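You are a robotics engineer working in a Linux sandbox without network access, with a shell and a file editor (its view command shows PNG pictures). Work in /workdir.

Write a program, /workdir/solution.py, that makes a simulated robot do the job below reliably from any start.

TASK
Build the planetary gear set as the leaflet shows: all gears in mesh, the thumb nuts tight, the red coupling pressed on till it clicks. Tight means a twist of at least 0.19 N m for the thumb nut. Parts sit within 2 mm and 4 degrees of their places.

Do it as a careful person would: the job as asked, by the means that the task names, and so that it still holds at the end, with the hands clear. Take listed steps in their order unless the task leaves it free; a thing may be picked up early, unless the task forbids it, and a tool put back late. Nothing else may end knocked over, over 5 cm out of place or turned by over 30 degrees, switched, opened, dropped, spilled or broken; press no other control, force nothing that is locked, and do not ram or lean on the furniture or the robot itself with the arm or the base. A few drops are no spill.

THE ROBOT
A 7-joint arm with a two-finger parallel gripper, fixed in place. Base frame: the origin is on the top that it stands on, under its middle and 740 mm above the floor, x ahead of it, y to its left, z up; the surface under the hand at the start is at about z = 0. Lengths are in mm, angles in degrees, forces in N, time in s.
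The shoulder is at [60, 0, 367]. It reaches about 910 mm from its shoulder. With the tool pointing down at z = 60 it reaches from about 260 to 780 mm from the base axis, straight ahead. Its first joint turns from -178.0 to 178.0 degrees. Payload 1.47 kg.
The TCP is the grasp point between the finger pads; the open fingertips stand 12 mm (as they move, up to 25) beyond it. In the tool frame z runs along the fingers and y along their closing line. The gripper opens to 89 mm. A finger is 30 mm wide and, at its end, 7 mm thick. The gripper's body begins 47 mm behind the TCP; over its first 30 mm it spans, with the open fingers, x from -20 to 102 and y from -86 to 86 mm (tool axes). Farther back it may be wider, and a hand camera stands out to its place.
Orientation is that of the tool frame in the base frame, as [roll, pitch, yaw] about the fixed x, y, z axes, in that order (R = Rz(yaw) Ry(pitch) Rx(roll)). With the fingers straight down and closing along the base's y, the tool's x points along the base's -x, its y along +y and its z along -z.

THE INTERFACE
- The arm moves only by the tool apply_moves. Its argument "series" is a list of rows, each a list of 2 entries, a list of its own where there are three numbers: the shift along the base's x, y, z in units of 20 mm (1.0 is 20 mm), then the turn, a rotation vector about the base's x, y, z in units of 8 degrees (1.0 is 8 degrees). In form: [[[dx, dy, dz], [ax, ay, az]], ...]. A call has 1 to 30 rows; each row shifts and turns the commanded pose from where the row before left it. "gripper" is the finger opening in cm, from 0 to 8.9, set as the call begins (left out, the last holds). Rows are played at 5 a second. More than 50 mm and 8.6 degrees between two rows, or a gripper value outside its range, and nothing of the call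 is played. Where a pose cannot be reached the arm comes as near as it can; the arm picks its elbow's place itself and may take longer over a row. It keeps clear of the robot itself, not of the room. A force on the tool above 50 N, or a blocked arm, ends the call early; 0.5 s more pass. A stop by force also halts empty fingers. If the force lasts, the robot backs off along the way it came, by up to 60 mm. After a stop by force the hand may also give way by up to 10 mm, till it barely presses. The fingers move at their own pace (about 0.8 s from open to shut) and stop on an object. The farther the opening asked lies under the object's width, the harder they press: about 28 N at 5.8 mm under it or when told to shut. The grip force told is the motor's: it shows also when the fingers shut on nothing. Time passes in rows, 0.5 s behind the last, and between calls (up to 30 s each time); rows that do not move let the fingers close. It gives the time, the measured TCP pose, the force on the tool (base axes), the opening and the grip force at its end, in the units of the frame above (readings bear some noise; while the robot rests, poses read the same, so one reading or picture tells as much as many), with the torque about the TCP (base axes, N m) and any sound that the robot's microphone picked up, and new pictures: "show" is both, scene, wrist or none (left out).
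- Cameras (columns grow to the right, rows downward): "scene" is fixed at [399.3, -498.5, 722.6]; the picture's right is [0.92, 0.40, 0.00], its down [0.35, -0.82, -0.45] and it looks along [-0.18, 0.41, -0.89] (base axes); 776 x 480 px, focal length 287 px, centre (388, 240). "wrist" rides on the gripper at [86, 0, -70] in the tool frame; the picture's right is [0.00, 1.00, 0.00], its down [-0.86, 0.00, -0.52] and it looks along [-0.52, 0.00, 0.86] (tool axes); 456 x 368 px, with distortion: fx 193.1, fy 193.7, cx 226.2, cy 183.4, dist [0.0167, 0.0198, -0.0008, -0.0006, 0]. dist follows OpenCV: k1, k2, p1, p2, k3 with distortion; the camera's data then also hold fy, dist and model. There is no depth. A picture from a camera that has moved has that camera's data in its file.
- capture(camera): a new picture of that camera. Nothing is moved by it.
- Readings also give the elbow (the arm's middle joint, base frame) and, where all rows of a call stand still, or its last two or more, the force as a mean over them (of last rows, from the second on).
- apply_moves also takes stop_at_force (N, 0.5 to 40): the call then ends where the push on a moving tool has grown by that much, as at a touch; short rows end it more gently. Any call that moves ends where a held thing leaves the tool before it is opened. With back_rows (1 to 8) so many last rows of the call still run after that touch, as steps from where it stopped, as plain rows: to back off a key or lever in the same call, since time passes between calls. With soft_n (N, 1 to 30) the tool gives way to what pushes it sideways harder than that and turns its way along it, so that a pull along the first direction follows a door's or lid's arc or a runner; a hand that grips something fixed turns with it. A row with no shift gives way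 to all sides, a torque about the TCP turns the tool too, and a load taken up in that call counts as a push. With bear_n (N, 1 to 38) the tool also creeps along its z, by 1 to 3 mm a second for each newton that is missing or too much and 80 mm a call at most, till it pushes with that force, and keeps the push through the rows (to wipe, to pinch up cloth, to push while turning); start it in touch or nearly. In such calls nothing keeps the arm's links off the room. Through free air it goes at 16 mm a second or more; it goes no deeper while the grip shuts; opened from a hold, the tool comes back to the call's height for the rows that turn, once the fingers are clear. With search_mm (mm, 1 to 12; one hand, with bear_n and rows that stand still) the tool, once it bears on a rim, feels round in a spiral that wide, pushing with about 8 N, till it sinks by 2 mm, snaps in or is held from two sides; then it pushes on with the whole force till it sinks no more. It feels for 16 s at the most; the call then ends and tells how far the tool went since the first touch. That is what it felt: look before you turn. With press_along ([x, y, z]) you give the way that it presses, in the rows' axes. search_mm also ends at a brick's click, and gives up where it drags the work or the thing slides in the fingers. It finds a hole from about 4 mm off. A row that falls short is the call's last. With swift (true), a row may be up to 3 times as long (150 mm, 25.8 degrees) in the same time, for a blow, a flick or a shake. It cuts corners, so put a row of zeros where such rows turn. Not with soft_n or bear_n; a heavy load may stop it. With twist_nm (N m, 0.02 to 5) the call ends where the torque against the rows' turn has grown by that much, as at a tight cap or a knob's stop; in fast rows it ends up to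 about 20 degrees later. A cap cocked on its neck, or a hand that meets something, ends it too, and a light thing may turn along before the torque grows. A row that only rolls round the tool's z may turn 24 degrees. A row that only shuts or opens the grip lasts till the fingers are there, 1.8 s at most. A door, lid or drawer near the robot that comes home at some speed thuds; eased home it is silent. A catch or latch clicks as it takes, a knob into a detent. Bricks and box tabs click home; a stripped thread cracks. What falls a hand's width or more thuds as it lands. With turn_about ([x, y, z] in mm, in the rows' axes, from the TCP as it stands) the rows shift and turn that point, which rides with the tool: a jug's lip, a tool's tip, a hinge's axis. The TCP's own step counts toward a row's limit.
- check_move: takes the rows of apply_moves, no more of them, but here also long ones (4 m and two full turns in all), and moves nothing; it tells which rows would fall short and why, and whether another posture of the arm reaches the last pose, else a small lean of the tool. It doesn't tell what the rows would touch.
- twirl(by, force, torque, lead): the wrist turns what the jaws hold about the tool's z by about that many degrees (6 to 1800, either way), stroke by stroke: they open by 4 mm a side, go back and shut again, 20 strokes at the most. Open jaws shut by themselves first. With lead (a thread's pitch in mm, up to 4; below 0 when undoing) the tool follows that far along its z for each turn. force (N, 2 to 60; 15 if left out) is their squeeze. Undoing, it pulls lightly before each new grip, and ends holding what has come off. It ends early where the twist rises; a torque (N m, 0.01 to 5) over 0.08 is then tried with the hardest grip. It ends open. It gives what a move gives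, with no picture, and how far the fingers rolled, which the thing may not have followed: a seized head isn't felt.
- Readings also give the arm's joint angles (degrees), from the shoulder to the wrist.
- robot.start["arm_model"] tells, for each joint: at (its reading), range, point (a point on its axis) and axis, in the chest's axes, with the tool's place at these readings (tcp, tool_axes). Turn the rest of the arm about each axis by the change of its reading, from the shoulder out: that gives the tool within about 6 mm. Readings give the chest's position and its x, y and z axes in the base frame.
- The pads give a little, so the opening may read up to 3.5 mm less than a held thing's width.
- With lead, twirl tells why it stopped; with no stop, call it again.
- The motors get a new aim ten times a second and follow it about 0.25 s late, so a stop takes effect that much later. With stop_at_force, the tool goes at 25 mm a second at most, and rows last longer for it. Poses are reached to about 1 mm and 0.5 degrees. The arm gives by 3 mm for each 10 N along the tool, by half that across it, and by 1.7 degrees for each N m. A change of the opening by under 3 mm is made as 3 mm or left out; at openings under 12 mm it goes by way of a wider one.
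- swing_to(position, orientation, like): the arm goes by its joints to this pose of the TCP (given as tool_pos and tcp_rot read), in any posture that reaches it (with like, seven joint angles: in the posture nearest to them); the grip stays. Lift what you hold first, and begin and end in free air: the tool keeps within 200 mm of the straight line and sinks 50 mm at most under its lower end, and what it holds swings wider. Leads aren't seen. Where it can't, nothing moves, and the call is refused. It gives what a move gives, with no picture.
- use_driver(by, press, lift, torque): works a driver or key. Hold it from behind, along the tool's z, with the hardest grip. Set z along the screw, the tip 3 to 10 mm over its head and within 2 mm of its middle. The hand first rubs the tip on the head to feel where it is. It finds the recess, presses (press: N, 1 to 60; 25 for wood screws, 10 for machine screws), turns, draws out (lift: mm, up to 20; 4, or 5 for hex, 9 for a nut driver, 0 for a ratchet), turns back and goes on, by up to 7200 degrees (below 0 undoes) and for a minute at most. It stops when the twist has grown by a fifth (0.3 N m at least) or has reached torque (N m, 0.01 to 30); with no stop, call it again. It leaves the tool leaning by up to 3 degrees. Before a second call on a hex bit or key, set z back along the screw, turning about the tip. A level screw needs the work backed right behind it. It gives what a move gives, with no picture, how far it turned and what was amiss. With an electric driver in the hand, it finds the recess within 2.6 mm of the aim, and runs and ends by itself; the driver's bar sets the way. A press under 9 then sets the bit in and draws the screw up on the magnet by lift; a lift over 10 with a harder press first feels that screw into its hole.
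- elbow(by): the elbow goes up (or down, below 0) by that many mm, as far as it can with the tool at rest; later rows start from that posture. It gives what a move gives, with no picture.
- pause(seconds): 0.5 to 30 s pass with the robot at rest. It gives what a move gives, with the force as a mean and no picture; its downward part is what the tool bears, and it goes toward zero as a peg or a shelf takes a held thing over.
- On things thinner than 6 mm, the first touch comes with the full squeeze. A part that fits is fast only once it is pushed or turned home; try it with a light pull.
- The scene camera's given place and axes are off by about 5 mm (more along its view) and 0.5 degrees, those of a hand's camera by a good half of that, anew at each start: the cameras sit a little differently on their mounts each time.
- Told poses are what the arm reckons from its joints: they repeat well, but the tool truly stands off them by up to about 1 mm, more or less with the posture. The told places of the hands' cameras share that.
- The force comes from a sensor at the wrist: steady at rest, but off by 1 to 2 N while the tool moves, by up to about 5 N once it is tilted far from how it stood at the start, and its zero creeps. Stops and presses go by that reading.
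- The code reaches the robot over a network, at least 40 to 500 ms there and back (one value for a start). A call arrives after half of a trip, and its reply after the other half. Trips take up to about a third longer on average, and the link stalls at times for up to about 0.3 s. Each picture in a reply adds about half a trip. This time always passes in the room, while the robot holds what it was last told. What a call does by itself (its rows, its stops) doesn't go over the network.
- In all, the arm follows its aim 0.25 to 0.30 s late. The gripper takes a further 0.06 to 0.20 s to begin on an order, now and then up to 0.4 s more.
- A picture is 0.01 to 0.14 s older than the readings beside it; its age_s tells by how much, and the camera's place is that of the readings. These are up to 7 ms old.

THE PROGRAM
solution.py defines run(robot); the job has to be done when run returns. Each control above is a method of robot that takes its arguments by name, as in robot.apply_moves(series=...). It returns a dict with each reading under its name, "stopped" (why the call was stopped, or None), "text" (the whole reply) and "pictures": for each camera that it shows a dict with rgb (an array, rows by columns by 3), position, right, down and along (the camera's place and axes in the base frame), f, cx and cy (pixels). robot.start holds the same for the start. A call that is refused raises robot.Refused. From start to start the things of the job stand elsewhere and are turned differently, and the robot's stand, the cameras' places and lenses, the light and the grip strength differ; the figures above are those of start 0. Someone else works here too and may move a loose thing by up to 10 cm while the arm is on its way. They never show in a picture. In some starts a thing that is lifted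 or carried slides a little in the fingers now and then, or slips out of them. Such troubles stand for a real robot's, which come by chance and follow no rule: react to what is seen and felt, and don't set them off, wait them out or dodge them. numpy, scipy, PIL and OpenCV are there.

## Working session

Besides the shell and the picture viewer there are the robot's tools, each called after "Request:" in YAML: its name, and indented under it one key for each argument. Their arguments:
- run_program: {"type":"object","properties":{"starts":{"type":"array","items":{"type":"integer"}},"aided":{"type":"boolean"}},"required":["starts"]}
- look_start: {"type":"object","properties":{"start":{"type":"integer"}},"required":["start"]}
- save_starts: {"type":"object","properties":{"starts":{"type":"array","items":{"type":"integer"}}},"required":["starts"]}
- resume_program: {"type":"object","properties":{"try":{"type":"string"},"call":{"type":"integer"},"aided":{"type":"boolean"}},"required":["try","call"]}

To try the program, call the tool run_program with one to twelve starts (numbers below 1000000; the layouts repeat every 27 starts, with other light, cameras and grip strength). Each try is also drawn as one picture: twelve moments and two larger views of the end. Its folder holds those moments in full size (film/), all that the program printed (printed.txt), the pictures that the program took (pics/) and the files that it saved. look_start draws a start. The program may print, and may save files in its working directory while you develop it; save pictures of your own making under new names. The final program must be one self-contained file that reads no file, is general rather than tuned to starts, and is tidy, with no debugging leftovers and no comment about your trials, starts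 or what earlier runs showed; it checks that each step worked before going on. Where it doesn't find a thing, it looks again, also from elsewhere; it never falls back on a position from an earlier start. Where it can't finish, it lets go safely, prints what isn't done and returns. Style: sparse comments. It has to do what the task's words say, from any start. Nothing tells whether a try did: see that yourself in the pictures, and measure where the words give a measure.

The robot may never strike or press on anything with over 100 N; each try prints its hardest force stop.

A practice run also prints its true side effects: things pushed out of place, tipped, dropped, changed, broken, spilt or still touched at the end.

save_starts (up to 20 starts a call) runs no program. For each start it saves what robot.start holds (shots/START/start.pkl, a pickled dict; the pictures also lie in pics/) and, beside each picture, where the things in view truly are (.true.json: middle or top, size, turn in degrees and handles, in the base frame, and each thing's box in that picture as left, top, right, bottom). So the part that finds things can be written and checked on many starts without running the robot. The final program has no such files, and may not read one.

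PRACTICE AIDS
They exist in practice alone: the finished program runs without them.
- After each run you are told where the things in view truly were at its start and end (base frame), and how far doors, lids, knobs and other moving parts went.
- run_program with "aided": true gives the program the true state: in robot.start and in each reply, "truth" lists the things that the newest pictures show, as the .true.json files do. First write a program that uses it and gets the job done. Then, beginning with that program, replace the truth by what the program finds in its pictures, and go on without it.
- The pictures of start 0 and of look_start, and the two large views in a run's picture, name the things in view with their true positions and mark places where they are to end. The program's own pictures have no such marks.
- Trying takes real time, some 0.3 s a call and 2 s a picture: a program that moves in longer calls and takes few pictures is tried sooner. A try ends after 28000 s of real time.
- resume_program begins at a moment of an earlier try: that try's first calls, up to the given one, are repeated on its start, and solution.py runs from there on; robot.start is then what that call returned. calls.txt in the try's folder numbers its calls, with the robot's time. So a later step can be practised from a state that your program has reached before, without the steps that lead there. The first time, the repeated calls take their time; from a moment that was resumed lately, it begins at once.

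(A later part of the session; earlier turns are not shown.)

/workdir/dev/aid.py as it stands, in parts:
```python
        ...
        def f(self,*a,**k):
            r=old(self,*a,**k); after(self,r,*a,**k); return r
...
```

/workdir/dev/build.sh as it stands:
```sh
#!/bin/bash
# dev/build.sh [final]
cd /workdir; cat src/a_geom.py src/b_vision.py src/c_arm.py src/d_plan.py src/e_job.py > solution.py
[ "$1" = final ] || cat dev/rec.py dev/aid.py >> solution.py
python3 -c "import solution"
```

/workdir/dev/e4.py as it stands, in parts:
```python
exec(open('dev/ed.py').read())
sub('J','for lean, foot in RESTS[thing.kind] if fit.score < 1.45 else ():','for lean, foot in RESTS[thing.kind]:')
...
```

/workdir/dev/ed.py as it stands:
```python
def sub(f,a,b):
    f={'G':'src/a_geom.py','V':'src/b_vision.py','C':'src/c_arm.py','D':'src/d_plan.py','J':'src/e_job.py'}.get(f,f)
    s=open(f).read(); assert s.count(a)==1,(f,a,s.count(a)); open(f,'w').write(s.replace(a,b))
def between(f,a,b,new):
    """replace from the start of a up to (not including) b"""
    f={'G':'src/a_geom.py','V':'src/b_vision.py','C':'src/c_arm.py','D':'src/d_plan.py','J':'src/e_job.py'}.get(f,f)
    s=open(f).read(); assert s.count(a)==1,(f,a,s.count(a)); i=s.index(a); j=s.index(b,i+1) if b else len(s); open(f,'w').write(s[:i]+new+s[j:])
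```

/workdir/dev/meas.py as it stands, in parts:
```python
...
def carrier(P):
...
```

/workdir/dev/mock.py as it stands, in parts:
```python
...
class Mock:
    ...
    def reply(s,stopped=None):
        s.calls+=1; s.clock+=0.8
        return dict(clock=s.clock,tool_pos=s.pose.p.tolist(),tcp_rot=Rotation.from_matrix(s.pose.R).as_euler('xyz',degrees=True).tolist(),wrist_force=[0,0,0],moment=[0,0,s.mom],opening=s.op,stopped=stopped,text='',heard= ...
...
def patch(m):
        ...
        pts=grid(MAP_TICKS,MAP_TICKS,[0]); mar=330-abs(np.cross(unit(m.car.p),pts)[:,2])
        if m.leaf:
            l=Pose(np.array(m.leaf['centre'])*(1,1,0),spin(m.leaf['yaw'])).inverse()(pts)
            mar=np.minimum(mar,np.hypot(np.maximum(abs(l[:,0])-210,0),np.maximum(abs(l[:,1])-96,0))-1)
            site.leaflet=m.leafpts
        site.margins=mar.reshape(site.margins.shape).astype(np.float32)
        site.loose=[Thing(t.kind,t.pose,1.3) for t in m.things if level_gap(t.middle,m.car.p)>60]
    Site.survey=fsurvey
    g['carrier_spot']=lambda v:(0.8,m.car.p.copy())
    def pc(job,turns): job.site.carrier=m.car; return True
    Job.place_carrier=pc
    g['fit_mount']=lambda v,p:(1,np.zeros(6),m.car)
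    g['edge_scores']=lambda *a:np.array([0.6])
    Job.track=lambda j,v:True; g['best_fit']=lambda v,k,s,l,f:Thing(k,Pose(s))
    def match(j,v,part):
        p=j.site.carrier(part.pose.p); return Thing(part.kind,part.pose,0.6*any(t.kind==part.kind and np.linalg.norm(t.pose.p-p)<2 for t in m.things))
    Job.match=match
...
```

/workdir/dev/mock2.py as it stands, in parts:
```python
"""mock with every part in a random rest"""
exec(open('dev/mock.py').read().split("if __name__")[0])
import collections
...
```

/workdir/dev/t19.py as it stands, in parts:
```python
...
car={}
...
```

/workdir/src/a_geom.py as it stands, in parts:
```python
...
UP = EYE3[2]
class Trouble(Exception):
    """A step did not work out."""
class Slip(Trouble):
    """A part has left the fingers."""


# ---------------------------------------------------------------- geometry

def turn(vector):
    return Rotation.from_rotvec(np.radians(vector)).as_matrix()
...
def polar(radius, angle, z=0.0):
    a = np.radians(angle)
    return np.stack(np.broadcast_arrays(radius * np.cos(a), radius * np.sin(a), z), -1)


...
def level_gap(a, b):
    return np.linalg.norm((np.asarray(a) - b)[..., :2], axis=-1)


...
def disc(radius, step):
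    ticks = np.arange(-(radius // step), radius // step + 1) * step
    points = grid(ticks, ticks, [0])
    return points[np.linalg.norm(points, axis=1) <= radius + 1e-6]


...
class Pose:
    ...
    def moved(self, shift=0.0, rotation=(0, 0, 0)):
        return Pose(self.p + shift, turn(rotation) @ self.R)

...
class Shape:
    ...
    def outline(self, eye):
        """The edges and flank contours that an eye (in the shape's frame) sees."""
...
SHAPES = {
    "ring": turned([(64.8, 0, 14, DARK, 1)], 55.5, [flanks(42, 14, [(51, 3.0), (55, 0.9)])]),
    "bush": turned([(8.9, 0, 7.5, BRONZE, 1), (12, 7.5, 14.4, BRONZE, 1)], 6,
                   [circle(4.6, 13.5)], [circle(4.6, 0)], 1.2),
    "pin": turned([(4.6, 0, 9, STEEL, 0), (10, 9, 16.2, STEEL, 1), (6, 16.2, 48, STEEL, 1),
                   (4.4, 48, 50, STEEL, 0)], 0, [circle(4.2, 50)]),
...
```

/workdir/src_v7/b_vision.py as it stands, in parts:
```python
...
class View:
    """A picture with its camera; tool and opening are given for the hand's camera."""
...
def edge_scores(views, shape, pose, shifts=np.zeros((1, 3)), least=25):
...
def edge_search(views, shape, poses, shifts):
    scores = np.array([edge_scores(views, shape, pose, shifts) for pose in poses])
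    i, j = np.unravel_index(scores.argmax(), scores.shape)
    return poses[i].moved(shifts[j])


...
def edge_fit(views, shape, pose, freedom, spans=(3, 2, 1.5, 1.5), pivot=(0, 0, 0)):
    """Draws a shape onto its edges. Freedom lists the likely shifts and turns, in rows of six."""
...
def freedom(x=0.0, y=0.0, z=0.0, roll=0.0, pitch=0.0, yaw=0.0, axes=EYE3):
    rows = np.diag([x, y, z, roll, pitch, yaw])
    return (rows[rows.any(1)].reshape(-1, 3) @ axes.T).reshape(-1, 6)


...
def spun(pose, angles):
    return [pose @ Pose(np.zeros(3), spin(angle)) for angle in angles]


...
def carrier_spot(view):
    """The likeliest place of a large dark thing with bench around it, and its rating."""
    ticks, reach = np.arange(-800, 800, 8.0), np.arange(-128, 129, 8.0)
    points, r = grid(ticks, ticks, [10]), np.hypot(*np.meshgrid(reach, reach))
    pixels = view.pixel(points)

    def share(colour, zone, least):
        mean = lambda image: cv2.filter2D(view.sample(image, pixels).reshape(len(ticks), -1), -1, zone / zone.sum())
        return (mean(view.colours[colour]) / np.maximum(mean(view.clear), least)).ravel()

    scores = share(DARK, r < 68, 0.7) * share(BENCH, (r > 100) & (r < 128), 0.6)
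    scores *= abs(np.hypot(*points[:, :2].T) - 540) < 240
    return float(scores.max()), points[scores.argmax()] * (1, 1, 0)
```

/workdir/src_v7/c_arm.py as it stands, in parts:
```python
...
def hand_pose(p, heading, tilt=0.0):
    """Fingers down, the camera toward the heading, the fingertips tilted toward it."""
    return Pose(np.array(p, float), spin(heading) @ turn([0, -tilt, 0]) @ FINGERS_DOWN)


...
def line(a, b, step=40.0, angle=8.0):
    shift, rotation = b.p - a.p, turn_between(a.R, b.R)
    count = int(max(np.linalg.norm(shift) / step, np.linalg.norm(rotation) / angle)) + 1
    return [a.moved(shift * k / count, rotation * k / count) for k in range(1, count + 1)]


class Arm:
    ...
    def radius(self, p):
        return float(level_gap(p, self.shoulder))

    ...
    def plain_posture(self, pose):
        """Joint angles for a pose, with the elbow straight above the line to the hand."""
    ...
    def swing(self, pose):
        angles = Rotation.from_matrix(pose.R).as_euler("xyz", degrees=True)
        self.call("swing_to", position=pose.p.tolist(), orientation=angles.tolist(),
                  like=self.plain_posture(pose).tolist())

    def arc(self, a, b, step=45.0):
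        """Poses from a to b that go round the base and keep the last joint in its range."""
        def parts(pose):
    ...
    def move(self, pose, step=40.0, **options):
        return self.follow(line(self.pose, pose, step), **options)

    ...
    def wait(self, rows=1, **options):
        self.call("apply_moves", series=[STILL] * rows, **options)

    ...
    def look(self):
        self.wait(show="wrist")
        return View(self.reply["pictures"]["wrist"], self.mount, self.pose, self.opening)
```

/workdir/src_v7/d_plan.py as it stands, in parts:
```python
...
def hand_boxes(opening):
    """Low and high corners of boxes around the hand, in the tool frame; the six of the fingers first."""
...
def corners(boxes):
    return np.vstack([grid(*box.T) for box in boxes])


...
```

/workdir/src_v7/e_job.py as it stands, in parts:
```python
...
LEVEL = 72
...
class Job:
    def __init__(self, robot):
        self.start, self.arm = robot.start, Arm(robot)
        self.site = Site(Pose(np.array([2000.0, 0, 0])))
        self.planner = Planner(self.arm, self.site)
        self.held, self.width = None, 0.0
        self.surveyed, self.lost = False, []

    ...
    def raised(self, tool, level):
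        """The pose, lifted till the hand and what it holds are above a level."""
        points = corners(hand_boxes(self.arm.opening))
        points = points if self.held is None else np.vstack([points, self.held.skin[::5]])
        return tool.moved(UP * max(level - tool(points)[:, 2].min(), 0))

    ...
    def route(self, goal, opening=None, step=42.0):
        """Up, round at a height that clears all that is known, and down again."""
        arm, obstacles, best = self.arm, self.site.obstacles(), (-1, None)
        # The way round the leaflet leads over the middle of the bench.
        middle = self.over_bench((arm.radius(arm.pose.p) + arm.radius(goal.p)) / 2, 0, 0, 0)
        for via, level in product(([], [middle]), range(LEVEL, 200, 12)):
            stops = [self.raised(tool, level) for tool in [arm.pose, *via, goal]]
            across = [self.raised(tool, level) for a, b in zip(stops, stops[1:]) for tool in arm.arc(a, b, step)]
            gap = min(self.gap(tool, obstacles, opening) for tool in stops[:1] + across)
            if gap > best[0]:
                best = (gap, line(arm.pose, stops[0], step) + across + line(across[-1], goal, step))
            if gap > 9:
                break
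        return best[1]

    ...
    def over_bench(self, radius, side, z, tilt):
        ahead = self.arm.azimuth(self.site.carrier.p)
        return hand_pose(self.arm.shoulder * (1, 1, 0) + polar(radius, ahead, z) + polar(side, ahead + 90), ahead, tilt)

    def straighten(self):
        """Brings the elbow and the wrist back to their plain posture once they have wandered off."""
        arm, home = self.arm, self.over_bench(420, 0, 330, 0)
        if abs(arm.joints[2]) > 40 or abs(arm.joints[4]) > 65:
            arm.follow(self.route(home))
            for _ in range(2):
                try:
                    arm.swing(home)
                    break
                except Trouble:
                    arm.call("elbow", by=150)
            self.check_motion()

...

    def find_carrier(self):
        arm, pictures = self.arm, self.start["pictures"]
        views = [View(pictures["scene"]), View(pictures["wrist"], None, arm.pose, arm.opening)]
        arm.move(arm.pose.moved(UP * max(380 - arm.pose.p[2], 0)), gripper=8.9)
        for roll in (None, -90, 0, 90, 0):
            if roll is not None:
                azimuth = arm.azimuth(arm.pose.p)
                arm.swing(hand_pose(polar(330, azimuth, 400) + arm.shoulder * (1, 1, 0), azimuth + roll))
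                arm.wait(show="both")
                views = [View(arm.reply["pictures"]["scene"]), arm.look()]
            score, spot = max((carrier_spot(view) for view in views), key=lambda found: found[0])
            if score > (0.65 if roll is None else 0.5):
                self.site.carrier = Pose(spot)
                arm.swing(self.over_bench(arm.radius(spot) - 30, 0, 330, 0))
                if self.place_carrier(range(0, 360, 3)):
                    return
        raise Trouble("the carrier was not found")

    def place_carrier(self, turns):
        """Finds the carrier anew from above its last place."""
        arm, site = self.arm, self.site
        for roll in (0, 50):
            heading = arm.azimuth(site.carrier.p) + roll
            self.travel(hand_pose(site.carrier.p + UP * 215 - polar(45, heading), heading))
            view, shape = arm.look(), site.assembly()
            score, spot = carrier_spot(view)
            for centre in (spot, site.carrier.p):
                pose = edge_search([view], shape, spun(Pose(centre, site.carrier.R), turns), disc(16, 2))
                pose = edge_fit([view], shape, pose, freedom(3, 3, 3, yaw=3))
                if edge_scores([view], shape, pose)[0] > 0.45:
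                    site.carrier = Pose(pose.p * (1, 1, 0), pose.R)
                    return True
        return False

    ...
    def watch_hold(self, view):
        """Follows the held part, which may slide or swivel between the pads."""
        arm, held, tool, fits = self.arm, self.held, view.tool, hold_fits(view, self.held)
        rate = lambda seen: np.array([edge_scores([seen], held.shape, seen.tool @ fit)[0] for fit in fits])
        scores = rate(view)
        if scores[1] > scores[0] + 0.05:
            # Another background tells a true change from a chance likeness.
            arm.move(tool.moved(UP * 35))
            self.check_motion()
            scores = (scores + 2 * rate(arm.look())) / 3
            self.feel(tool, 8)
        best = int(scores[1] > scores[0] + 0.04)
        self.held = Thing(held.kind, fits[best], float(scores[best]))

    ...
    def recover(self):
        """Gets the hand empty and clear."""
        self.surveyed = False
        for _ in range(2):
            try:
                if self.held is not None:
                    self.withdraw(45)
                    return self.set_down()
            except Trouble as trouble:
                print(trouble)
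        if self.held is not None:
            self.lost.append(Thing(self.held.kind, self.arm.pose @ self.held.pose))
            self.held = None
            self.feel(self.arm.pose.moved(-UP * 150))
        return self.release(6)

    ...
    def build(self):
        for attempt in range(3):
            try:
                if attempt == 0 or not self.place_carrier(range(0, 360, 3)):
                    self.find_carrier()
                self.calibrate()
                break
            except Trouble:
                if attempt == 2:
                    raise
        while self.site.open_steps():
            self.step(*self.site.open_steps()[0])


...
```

```bash
cd /workdir; cat > /tmp/e1.py <<'EOF'
exec(open('dev/ed.py').read())
sub('J','''        points = corners(hand_boxes(self.arm.opening))
        points = points if''','''        points = corners([*hand_boxes(self.arm.opening), *hand_boxes(20)])
        points = points if''')
sub('J','''        arm, obstacles, best = self.arm, self.site.obstacles(), (-1, None)
''','''        arm, obstacles, best = self.arm, self.site.obstacles(), (-1, None)
        obstacles = obstacles[obstacles[:, 2] > LEVEL - 15]
''')
sub('J','''            gap = min(self.gap(tool, obstacles, opening) for tool in stops[:1] + across)
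''','''            swept = [tool for a, b in zip(stops[:1] + across, across) for tool in line(a, b, 15)]
            gap = min(self.gap(tool, obstacles, each) for tool in stops[:1] + swept for each in {opening, None})
''')
between('J','    def find_carrier(self):','    def place_carrier','''    def find_carrier(self):
        arm, views = self.arm, self.first_views
        arm.move(arm.pose.moved(UP * max(380 - arm.pose.p[2], 0)), gripper=8.9)
        for roll in (None, -90, 0, 90, 0):
            if roll is not None:
                azimuth = arm.azimuth(arm.pose.p)
                arm.swing(hand_pose(polar(290, azimuth, 400) + arm.shoulder * (1, 1, 0), azimuth + roll))
                arm.wait(show="both")
                views = [View(arm.reply["pictures"]["scene"]), arm.look()]
            score, pose = max((carrier_guess(view) for view in views), key=lambda found: found[0])
            if score > 0.4:
                self.site.carrier = pose
                arm.swing(self.over_bench(arm.radius(pose.p) - 30, 0, 330, 0))
                if self.place_carrier(range(0, 360, 3)):
                    return
        raise Trouble("the carrier was not found")

''')
sub('J','''        self.start, self.arm = robot.start, Arm(robot)
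''','''        self.arm, pictures = Arm(robot), robot.start["pictures"]
        self.first_views = [View(pictures["scene"]), View(pictures["wrist"], None, self.arm.pose, self.arm.opening)]
''')
sub('J','''            score, spot = carrier_spot(view)
            for centre in (spot, site.carrier.p):
''','''            for centre in (carrier_spot(view), site.carrier.p):
''')
sub('J','''                if attempt == 0 or not self.place_carrier(range(0, 360, 3)):
                    self.find_carrier()
''','''                self.find_carrier()
''')
sub('V','''    """The likeliest place of a large dark thing with bench around it, and its rating."""''','''    """The likeliest place of a large dark thing with bench around it."""''')
sub('V','''    return float(scores.max()), points[scores.argmax()] * (1, 1, 0)''','''    return points[scores.argmax()] * (1, 1, 0)


def carrier_guess(view):
    """How well the carrier's edges fit at its likeliest place, and its pose there."""
    shape = SHAPES["carrier"]
    pose = edge_search([view], shape, spun(Pose(carrier_spot(view)), range(0, 360, 10)), disc(24, 4))
    pose = edge_fit([view], shape, pose, freedom(3, 3, 3, yaw=3))
    return edge_scores([view], shape, pose, least=300)[0], Pose(pose.p * (1, 1, 0), pose.R)''')
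sub('C','''                  like=self.plain_posture(pose).tolist())
''','''                  like=self.plain_posture(pose).tolist())
        if np.linalg.norm(pose.p - self.pose.p) > 20:
            raise Trouble(f"the swing ended early: {self.stopped}")
''')
sub('J','''        best = int(scores[1] > scores[0] + 0.04)
''','''        best = int(scores[1] > scores[0] + (0.04 if held.pose.lean > 150 else 0.12))
''')
sub('G','''    """A part has left the fingers."""
''','''    """A part has left the fingers."""


# A picture that shows too little can leave a fit with nothing to work on.
MISHAPS = (Trouble, ValueError, IndexError)
''')
sub('J','''            except Trouble as trouble:
                print(f"{kind}: {trouble}")''','''            except MISHAPS as trouble:
                print(f"{kind}: {trouble}")''')
sub('J','''            except Trouble as trouble:
                print(trouble)''','''            except MISHAPS as trouble:
                print(trouble)''')
sub('J','''            except Trouble:
                if attempt == 2:''','''            except MISHAPS:
                if attempt == 2:''')
sub('J','''    except Trouble as trouble:
        print(f"Stopped''','''    except MISHAPS as trouble:
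        print(f"Stopped''')
sub('dev/mock.py',"g['carrier_spot']=lambda v:(0.8,m.car.p.copy())","g['carrier_guess']=lambda v:(0.8,Pose(m.car.p.copy()))")
EOF
python3 /tmp/e1.py; grep -n "carrier_spot\|self.start" src/*.py dev/rec.py dev/aid.py dev/replay.py; cat dev/rec.py dev/aid.py
```

```text
src/b_vision.py:503:def carrier_spot(view):
src/b_vision.py:521:    pose = edge_search([view], shape, spun(Pose(carrier_spot(view)), range(0, 360, 10)), disc(24, 4))
src/e_job.py:145:            for centre in (carrier_spot(view), site.carrier.p):


import pickle, time
np.set_printoptions(precision=2, suppress=True, linewidth=170)
NM={'ring gear':'ring','planet pin':'pin','planet gear':'planet','bronze bush':'bush','sun gear':'sun','carrier cover':'cover','thumb nut':'nut','drive coupling':'coupling','planet carrier':'carrier','leaflet':'leaflet'}
class Rec:
    def __init__(s, robot):
        s.r=robot; s.start=robot.start; s.Refused=robot.Refused; s.log=[('start',{},s.strip(robot.start))]
    def strip(s,d):
        d=dict(d)
        if d.get('pictures'):
            d['pictures']={k:dict(v,rgb=cv2.imencode('.png',np.asarray(v['rgb']))[1]) for k,v in d['pictures'].items()}
        return d
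    def __getattr__(s,name):
        def f(**k):
            try: d=getattr(s.r,name)(**k)
            except s.Refused as e:
                s.log.append((name,k,{'refused':str(e)})); raise
            s.log.append((name,k,s.strip(d))); return d
        return f
    def save(s): pickle.dump(s.log,open('log.pkl','wb'))

import traceback, base64, zlib
NOTES=[]; STATES=[]; STATE=None; HUNTS=[]; MOUNT=[None]; DROPS={}; DROP_R=80; LIMIT=1e9; EXTRA=False
_run=run
def run(robot):
    rec=Rec(robot)
    def note(*a): NOTES.append(f"{len(rec.log)-1} t{rec.log[-1][2].get('clock',0):.0f} "+' '.join(str(np.round(x,2)) if isinstance(x,(float,np.floating,np.ndarray)) else str(x) for x in a))
    def truth():
        for m,k,d in rec.log[::-1]:
            if d.get('truth'): return d['truth']
        return []
    def err(kind,pose):
        c=pose([0,0,SHAPES[kind].height/2]); T=[t for t in truth() if NM.get(t['name'])==kind]
        if not T: return 'notruth'
        t=min(T,key=lambda t:np.linalg.norm(c-t['centre']))
        return f"err{np.round(c-t['centre'],1)} lean {pose.lean:.1f}/{t['tilt']}"+(f" dyaw {wrap(pose.yaw-t['yaw'],PERIODS[kind]):.1f}" if kind in PERIODS else '')
    def wrapm(cls,name,after):
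        old=getattr(cls,name)
        def f(self,*a,**k):
            r=old(self,*a,**k); after(self,r,*a,**k); return r
        setattr(cls,name,f)
    G=globals(); last=[0]
    es=G['edge_scores']
    def es2(*a,**k):
        r=es(*a,**k); last[0]=float(r.max()); return r
    G['edge_scores']=es2
    ap=G['appraise']
    def ap2(views,thing,reach):
        r=ap(views,thing,reach)
        if reach==6: note('sight',thing.kind,r.score,'edge',last[0],'moved',r.pose.p-thing.pose.p,err(r.kind,r.pose))
        return r
    G['appraise']=ap2
    if not hasattr(Job,'_w'):
        Job._w=1
        wrapm(Job,'place_carrier',lambda j,r,t:note('place_carrier',r,last[0],err('carrier',j.site.carrier)))
        wrapm(Job,'calibrate',lambda j,r:note('calib',j.arm.mount,last[0],err('carrier',j.site.carrier)))
        wrapm(Job,'survey',lambda j,r,*a:note('survey',len(j.site.loose),'; '.join(f'{t.kind} {t.score:.2f} {t.pose.p.round()} {t.pose.lean:.0f}' for t in j.site.loose)))
        wrapm(Job,'track',lambda j,r,v:note('track',r,j.site.carrier.p,j.site.carrier.yaw))
        wrapm(Job,'match',lambda j,r,v,p:note(' match',p.kind,r.score,err(p.kind,j.site.carrier@r.pose)))
        wrapm(Job,'watch_hold',lambda j,r,v:note('hold',j.held.kind,j.held.score,j.held.pose.p,err(j.held.kind,v.tool@j.held.pose)))
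        wrapm(Job,'grasp',lambda j,_,t,r:note('GRASP',t.kind,t.pose.p,'tilt',180-r.tool.lean,'cost',r.cost,'op',j.arm.opening,'gf',j.arm.reply['grip_force'],'off',j.arm.pose.p-r.tool.p,'q',j.arm.joints.round()))
        wrapm(Job,'feel',lambda j,r,g,*a:note(' feel left',r,'side',(j.arm.pose.p-g.p)[:2],'F',j.arm.force,bool(j.arm.stopped)))
        wrapm(Job,'insert',lambda j,r,k,i,a:note('INSERT',k,i,r,'foot',j.site.carrier.inverse()((j.arm.pose@j.held.pose).p)-j.site.seat(k,i).p*(1,1,0),'q',j.arm.joints.round()))
        wrapm(Job,'set_down',lambda j,r,*a:note('SETDOWN',j.site.loose[-1].pose.lean,j.site.loose[-1].pose.p))
        wrapm(Hunt,'best',lambda h,r:note('HUNT',h.kind,len(h.views),r.score,r.pose(h.middle),err(r.kind,r.pose)) or HUNTS.append(dict(call=len(rec.log)-1,n=len(h.views),kind=h.kind,spot=h.spot,known=[(t.kind,t.pose.p,t.pose.R) for t in h.known],mount=MOUNT[0])))
        wrapm(Job,'calibrate',lambda j,r:MOUNT.__setitem__(0,j.arm.mount))
        oldins=Job.insert; dropped=set(); rng=np.random.default_rng(int(abs(robot.start['pictures']['scene']['position'][0])*1000))
        car=[t for t in robot.start.get('truth') or [] if t['name']=='planet carrier']
        first=[s for (x,y),s in DROPS.items() if car and np.hypot(car[0]['centre'][0]-x,car[0]['centre'][1]-y)<3]
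        def insert(j,k,i,a):
            if first and STEPS.index((k,i))>=first[0] and (k,i) not in dropped:
                dropped.add((k,i)); seat=j.letting_go(k,i); spot=j.site.carrier.p+polar(rng.uniform(5,DROP_R),rng.uniform(0,360),max(74,j.site.assembly().height+9))
                j.travel(Pose(spot,spun(seat,[a])[0].R)@j.held.pose.inverse())
                j.arm.move(j.arm.pose.moved(polar(20,rng.uniform(0,360),2)),8,gripper=(j.arm.opening+5)/10); j.arm.move(j.arm.pose.moved(UP*45)); j.arm.grip(0); note('DROP',k,j.site.carrier.inverse()(spot)); j.arm.pose=j.arm.pose.moved(-UP*45)
                try: j.check_motion()
                finally: j.arm.pose=j.arm.pose.moved(UP*45)
            return oldins(j,k,i,a)
        Job.insert=insert
        oldstep=Job.step
        def step(j,k,i):
            if j.arm.reply['clock']>LIMIT: raise Trouble('time limit of this test')
            oldstep(j,k,i)
        Job.step=step
        oldwring=Job.wring
        def wring(j,rest,last):
            n=len(rec.log); m0=j.arm.moment[2]; r=oldwring(j,rest,last)
            if EXTRA and len(j.site.built)==10 and r>TIGHTEN:
                for _ in range(8): j.arm.roll(-3)
            note('wring',r,'rest',rest,m0,[(round(d['tcp_rot'][2],1),d['moment'][2]) for m,k,d in rec.log[n:]],'F',j.arm.force); return r
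        Job.wring=wring
        wrapm(Job,'take_off',lambda j,r,s:note('TAKEOFF',r,[t.kind for t in j.site.built]))
        wrapm(Job,'nudge',lambda j,r,s:note('NUDGE',r))
        wrapm(Job,'tighten',lambda j,r,s:note('TIGHTENED',r))
        wrapm(Job,'press_coupling',lambda j,r,s:note('PRESSED',r,j.arm.heard))
        def oncall(a,r,name,**k):
            if name!='apply_moves' or 'bear_n' in k: note('  call',name,{x:y for x,y in k.items() if x not in('series','like','position','orientation')},a.pose.p,'|',a.stopped,'|',[l for l in a.reply['text'].split('\n') if l.split(':')[0] not in KNOWN])
            elif a.stopped and 'as much as was asked' not in a.stopped or np.linalg.norm(a.force)>12: note('  STOP',a.pose.p,a.force,(a.stopped or '')[:90])
            if a.reply.get('heard'): note('  HEARD',a.reply['heard'])
        wrapm(Arm,'call',oncall)
        oldrec=Job.recover
        def recov(j): note('RECOVER',traceback.format_exc().strip().split('\n')[-1]); oldrec(j)
        Job.recover=recov
        oldfit=Job.fit
        def fit(j,k,i):
            P=lambda t:(t.kind,t.pose.p,t.pose.R,t.score)
            STATES.append(dict(call=len(rec.log)-1,kind=k,index=i,mount=j.arm.mount,carrier=(j.site.carrier.p,j.site.carrier.R),built=[P(t) for t in j.site.built],loose=[P(t) for t in j.site.loose],surveyed=j.surveyed,margins=zlib.compress(np.clip(j.site.margins,-120,120).astype(np.int8).tobytes()),start={k:v for k,v in j.start.items() if k not in('pictures','truth')}))
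            note('==== fit',k,i); return oldfit(j,k,i)
        Job.fit=fit
    if STATE:
        st=pickle.loads(base64.b64decode(STATE)); now=rec.start; rec.start=st['start']
        def build(j):
            j.arm.note(now); j.arm.mount=st['mount']; j.site.carrier=Pose(*st['carrier']); T=lambda t:Thing(t[0],Pose(t[1],t[2]),t[3])
            j.site.built=[T(t) for t in st['built']]; j.site.loose=[T(t) for t in st['loose']]; j.surveyed=st['surveyed']
            j.site.margins=np.frombuffer(zlib.decompress(st['margins']),np.int8).reshape(j.site.margins.shape).astype(np.float32)
            while j.site.open_steps() and len(j.site.built)<st.get('upto',99): j.step(*j.site.open_steps()[0])
        Job.build=build
    try: _run(rec)
    except Exception: print(traceback.format_exc()[-700:]); note(traceback.format_exc())
    finally:
        rec.save(); open('notes.txt','w').write('\n'.join(NOTES)); pickle.dump(STATES,open('states.pkl','wb')); pickle.dump(HUNTS,open('hunts.pkl','wb'))
KNOWN='stopped text clock tool_pos tcp_rot wrist_force moment opening grip_force elbow pictures truth'.split()+['joint angles','chest position','chest axes','mean force','stops so far','joints allow a turn about the tool\'s z of']
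```

```bash
cd /workdir; sed -i "s/for k,v in j.start.items()/for k,v in robot.start.items()/" dev/aid.py; dev/build.sh; python3 dev/lint.py; cat > dev/t23.py <<'EOF'
src=open('dev/t19.py').read()
exec(src.split('def ver')[0])
bad=0; sc=[]
for n,d in S:
    c=car[n%27]
    pose=Pose(np.array(d['tool_pos']),Rotation.from_euler('xyz',d['tcp_rot'],degrees=True).as_matrix())
    g=[carrier_guess(View(p) if name=='scene' else View(p,None,pose,d['opening'])) for name,p in d['pictures'].items()]
    s,p=max(g,key=lambda f:f[0]); e=level_gap(p.p,c); sc.append(round(s,2))
    if s<0.5 or e>15: print(n,round(s,2),round(e),[round(x[0],2) for x in g])
print(len(S),sorted(sc)[:10])
for k,shape in SHAPES.items():
    mid=UP*shape.height/2
    eyes = mid + polar(180, np.arange(0, 181, 10))[:, [1, 2, 0]]
    print(k,[len(shape.outline(e)) for e in eyes])
EOF
python3 dev/t23.py
```

```text
long lines 5
6 0.46 2 [np.float64(0.21), np.float64(0.46)]
27 0.64 16 [np.float64(0.64), np.float64(0.45)]
82 0.59 20 [np.float64(0.59), np.float64(0.16)]
86 [np.float64(0.46), np.float64(0.53), np.float64(0.53), np.float64(0.54), np.float64(0.54), np.float64(0.54), np.float64(0.54), np.float64(0.55), np.float64(0.55), np.float64(0.55)]
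ring [156, 156, 156, 173, 191, 195, 199, 199, 201, 72, 145, 157, 161, 163, 165, 161, 156, 156, 156]
bush [56, 69, 73, 78, 88, 90, 93, 91, 87, 104, 104, 104, 100, 100, 96, 118, 121, 121, 102]
pin [70, 91, 103, 113, 118, 124, 130, 132, 134, 119, 108, 102, 96, 82, 73, 65, 56, 42, 30]
planet [113, 128, 132, 130, 126, 123, 123, 178, 176, 122, 166, 162, 160, 154, 154, 145, 158, 162, 175]
sun [68, 83, 91, 105, 110, 116, 127, 137, 172, 178, 178, 170, 160, 158, 151, 146, 132, 126, 128]
cover [257, 274, 297, 311, 319, 319, 306, 288, 287, 256, 132, 107, 107, 107, 103, 104, 98, 85, 92]
nut [57, 72, 78, 85, 91, 97, 100, 98, 93, 107, 118, 114, 112, 120, 116, 112, 110, 113, 98]
coupling [42, 61, 69, 73, 77, 76, 78, 80, 80, 66, 86, 84, 82, 76, 97, 93, 89, 81, 62]
carrier [290, 292, 304, 318, 327, 334, 329, 321, 304, 149, 70, 35, 24, 24, 24, 28, 30, 28, 24]
rack [46, 46, 46, 46, 46, 46, 46, 46, 46, 8, 8, 8, 8, 8, 8, 10, 10, 14, 16]
```

```bash
cd /workdir; (python3 dev/mock.py 20 2 24 > /tmp/m1.txt 2>&1 &) ; time python3 dev/replay.py 015_start24 250 2>&1 | tail -8 | cut -c1-400; python3 dev/mock.py 16 10 | cut -c1-700; sleep 20; cut -c1-700 /tmp/m1.txt
```

```text
135 t205 ==== fit planet 0
162 t252 RECOVER solution.Trouble: the carrier is not in its place
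166 t258 ==== fit planet 1
186 t289 RECOVER solution.Trouble: the planet is not where it was seen
188 t292 ==== fit planet 1
245 t372 ==== fit planet 1
249 t377 RECOVER solution.Trouble: the planet is not where it was seen
251 t380 ==== fit planet 1
== 16 14
The gear set is built.
   cpu 31 clock 927 calls 575 pics 72: pin r227 cost 3 tilt 10 lean 0; sun r186 cost 2 tilt 20 lean 0; cover r821 cost 46 tilt 35 lean 0; setdown cover 0
== 10 14
The gear set is built.
   cpu 49 clock 1004 calls 612 pics 81: bush r106 cost 40 tilt 35 lean 0; setdown bush 0; pin r777 cost 13 tilt 20 lean 0; planet r767 cost 27 tilt 20 lean 0; sun r629 cost 111 tilt 1 lean 104; setdown sun 104; sun r370 cost 50 tilt 59 lean 104; setdown sun 0; cover r263 cost 22 tilt 10 lean 0; nut r805 cost 29 tilt 35 lean 0; setdown nut 0
== 20 14
The gear set is built.
   cpu 41 clock 942 calls 586 pics 75: bush r262 cost 20 tilt 0 lean 0; pin r100 cost 41 tilt 40 lean 0; setdown pin 0; sun r191 cost 2 tilt 20 lean 0; cover r788 cost 35 tilt 30 lean 0; setdown cover 0
== 2 14
The gear set is built.
   cpu 30 clock 948 calls 590 pics 75: planet r115 cost 42 tilt 35 lean 0; setdown planet 0; sun r195 cost 2 tilt 20 lean 0; coupling r797 cost 24 tilt 30 lean 0; setdown coupling 0
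== 24 14
The gear set is built.
   cpu 33 clock 926 calls 571 pics 72: pin r228 cost 5 tilt 10 lean 0; planet r217 cost 20 tilt 15 lean 0; cover r831 cost 51 tilt 45 lean 0; setdown cover 0; coupling r733 cost 3 tilt 10 lean 0
real	1m52.710s
user	1m53.115s
sys	0m0.518s
```

```bash
cd /workdir; cp -r src src_v8; dev/build.sh
```

```text
(no output)
```

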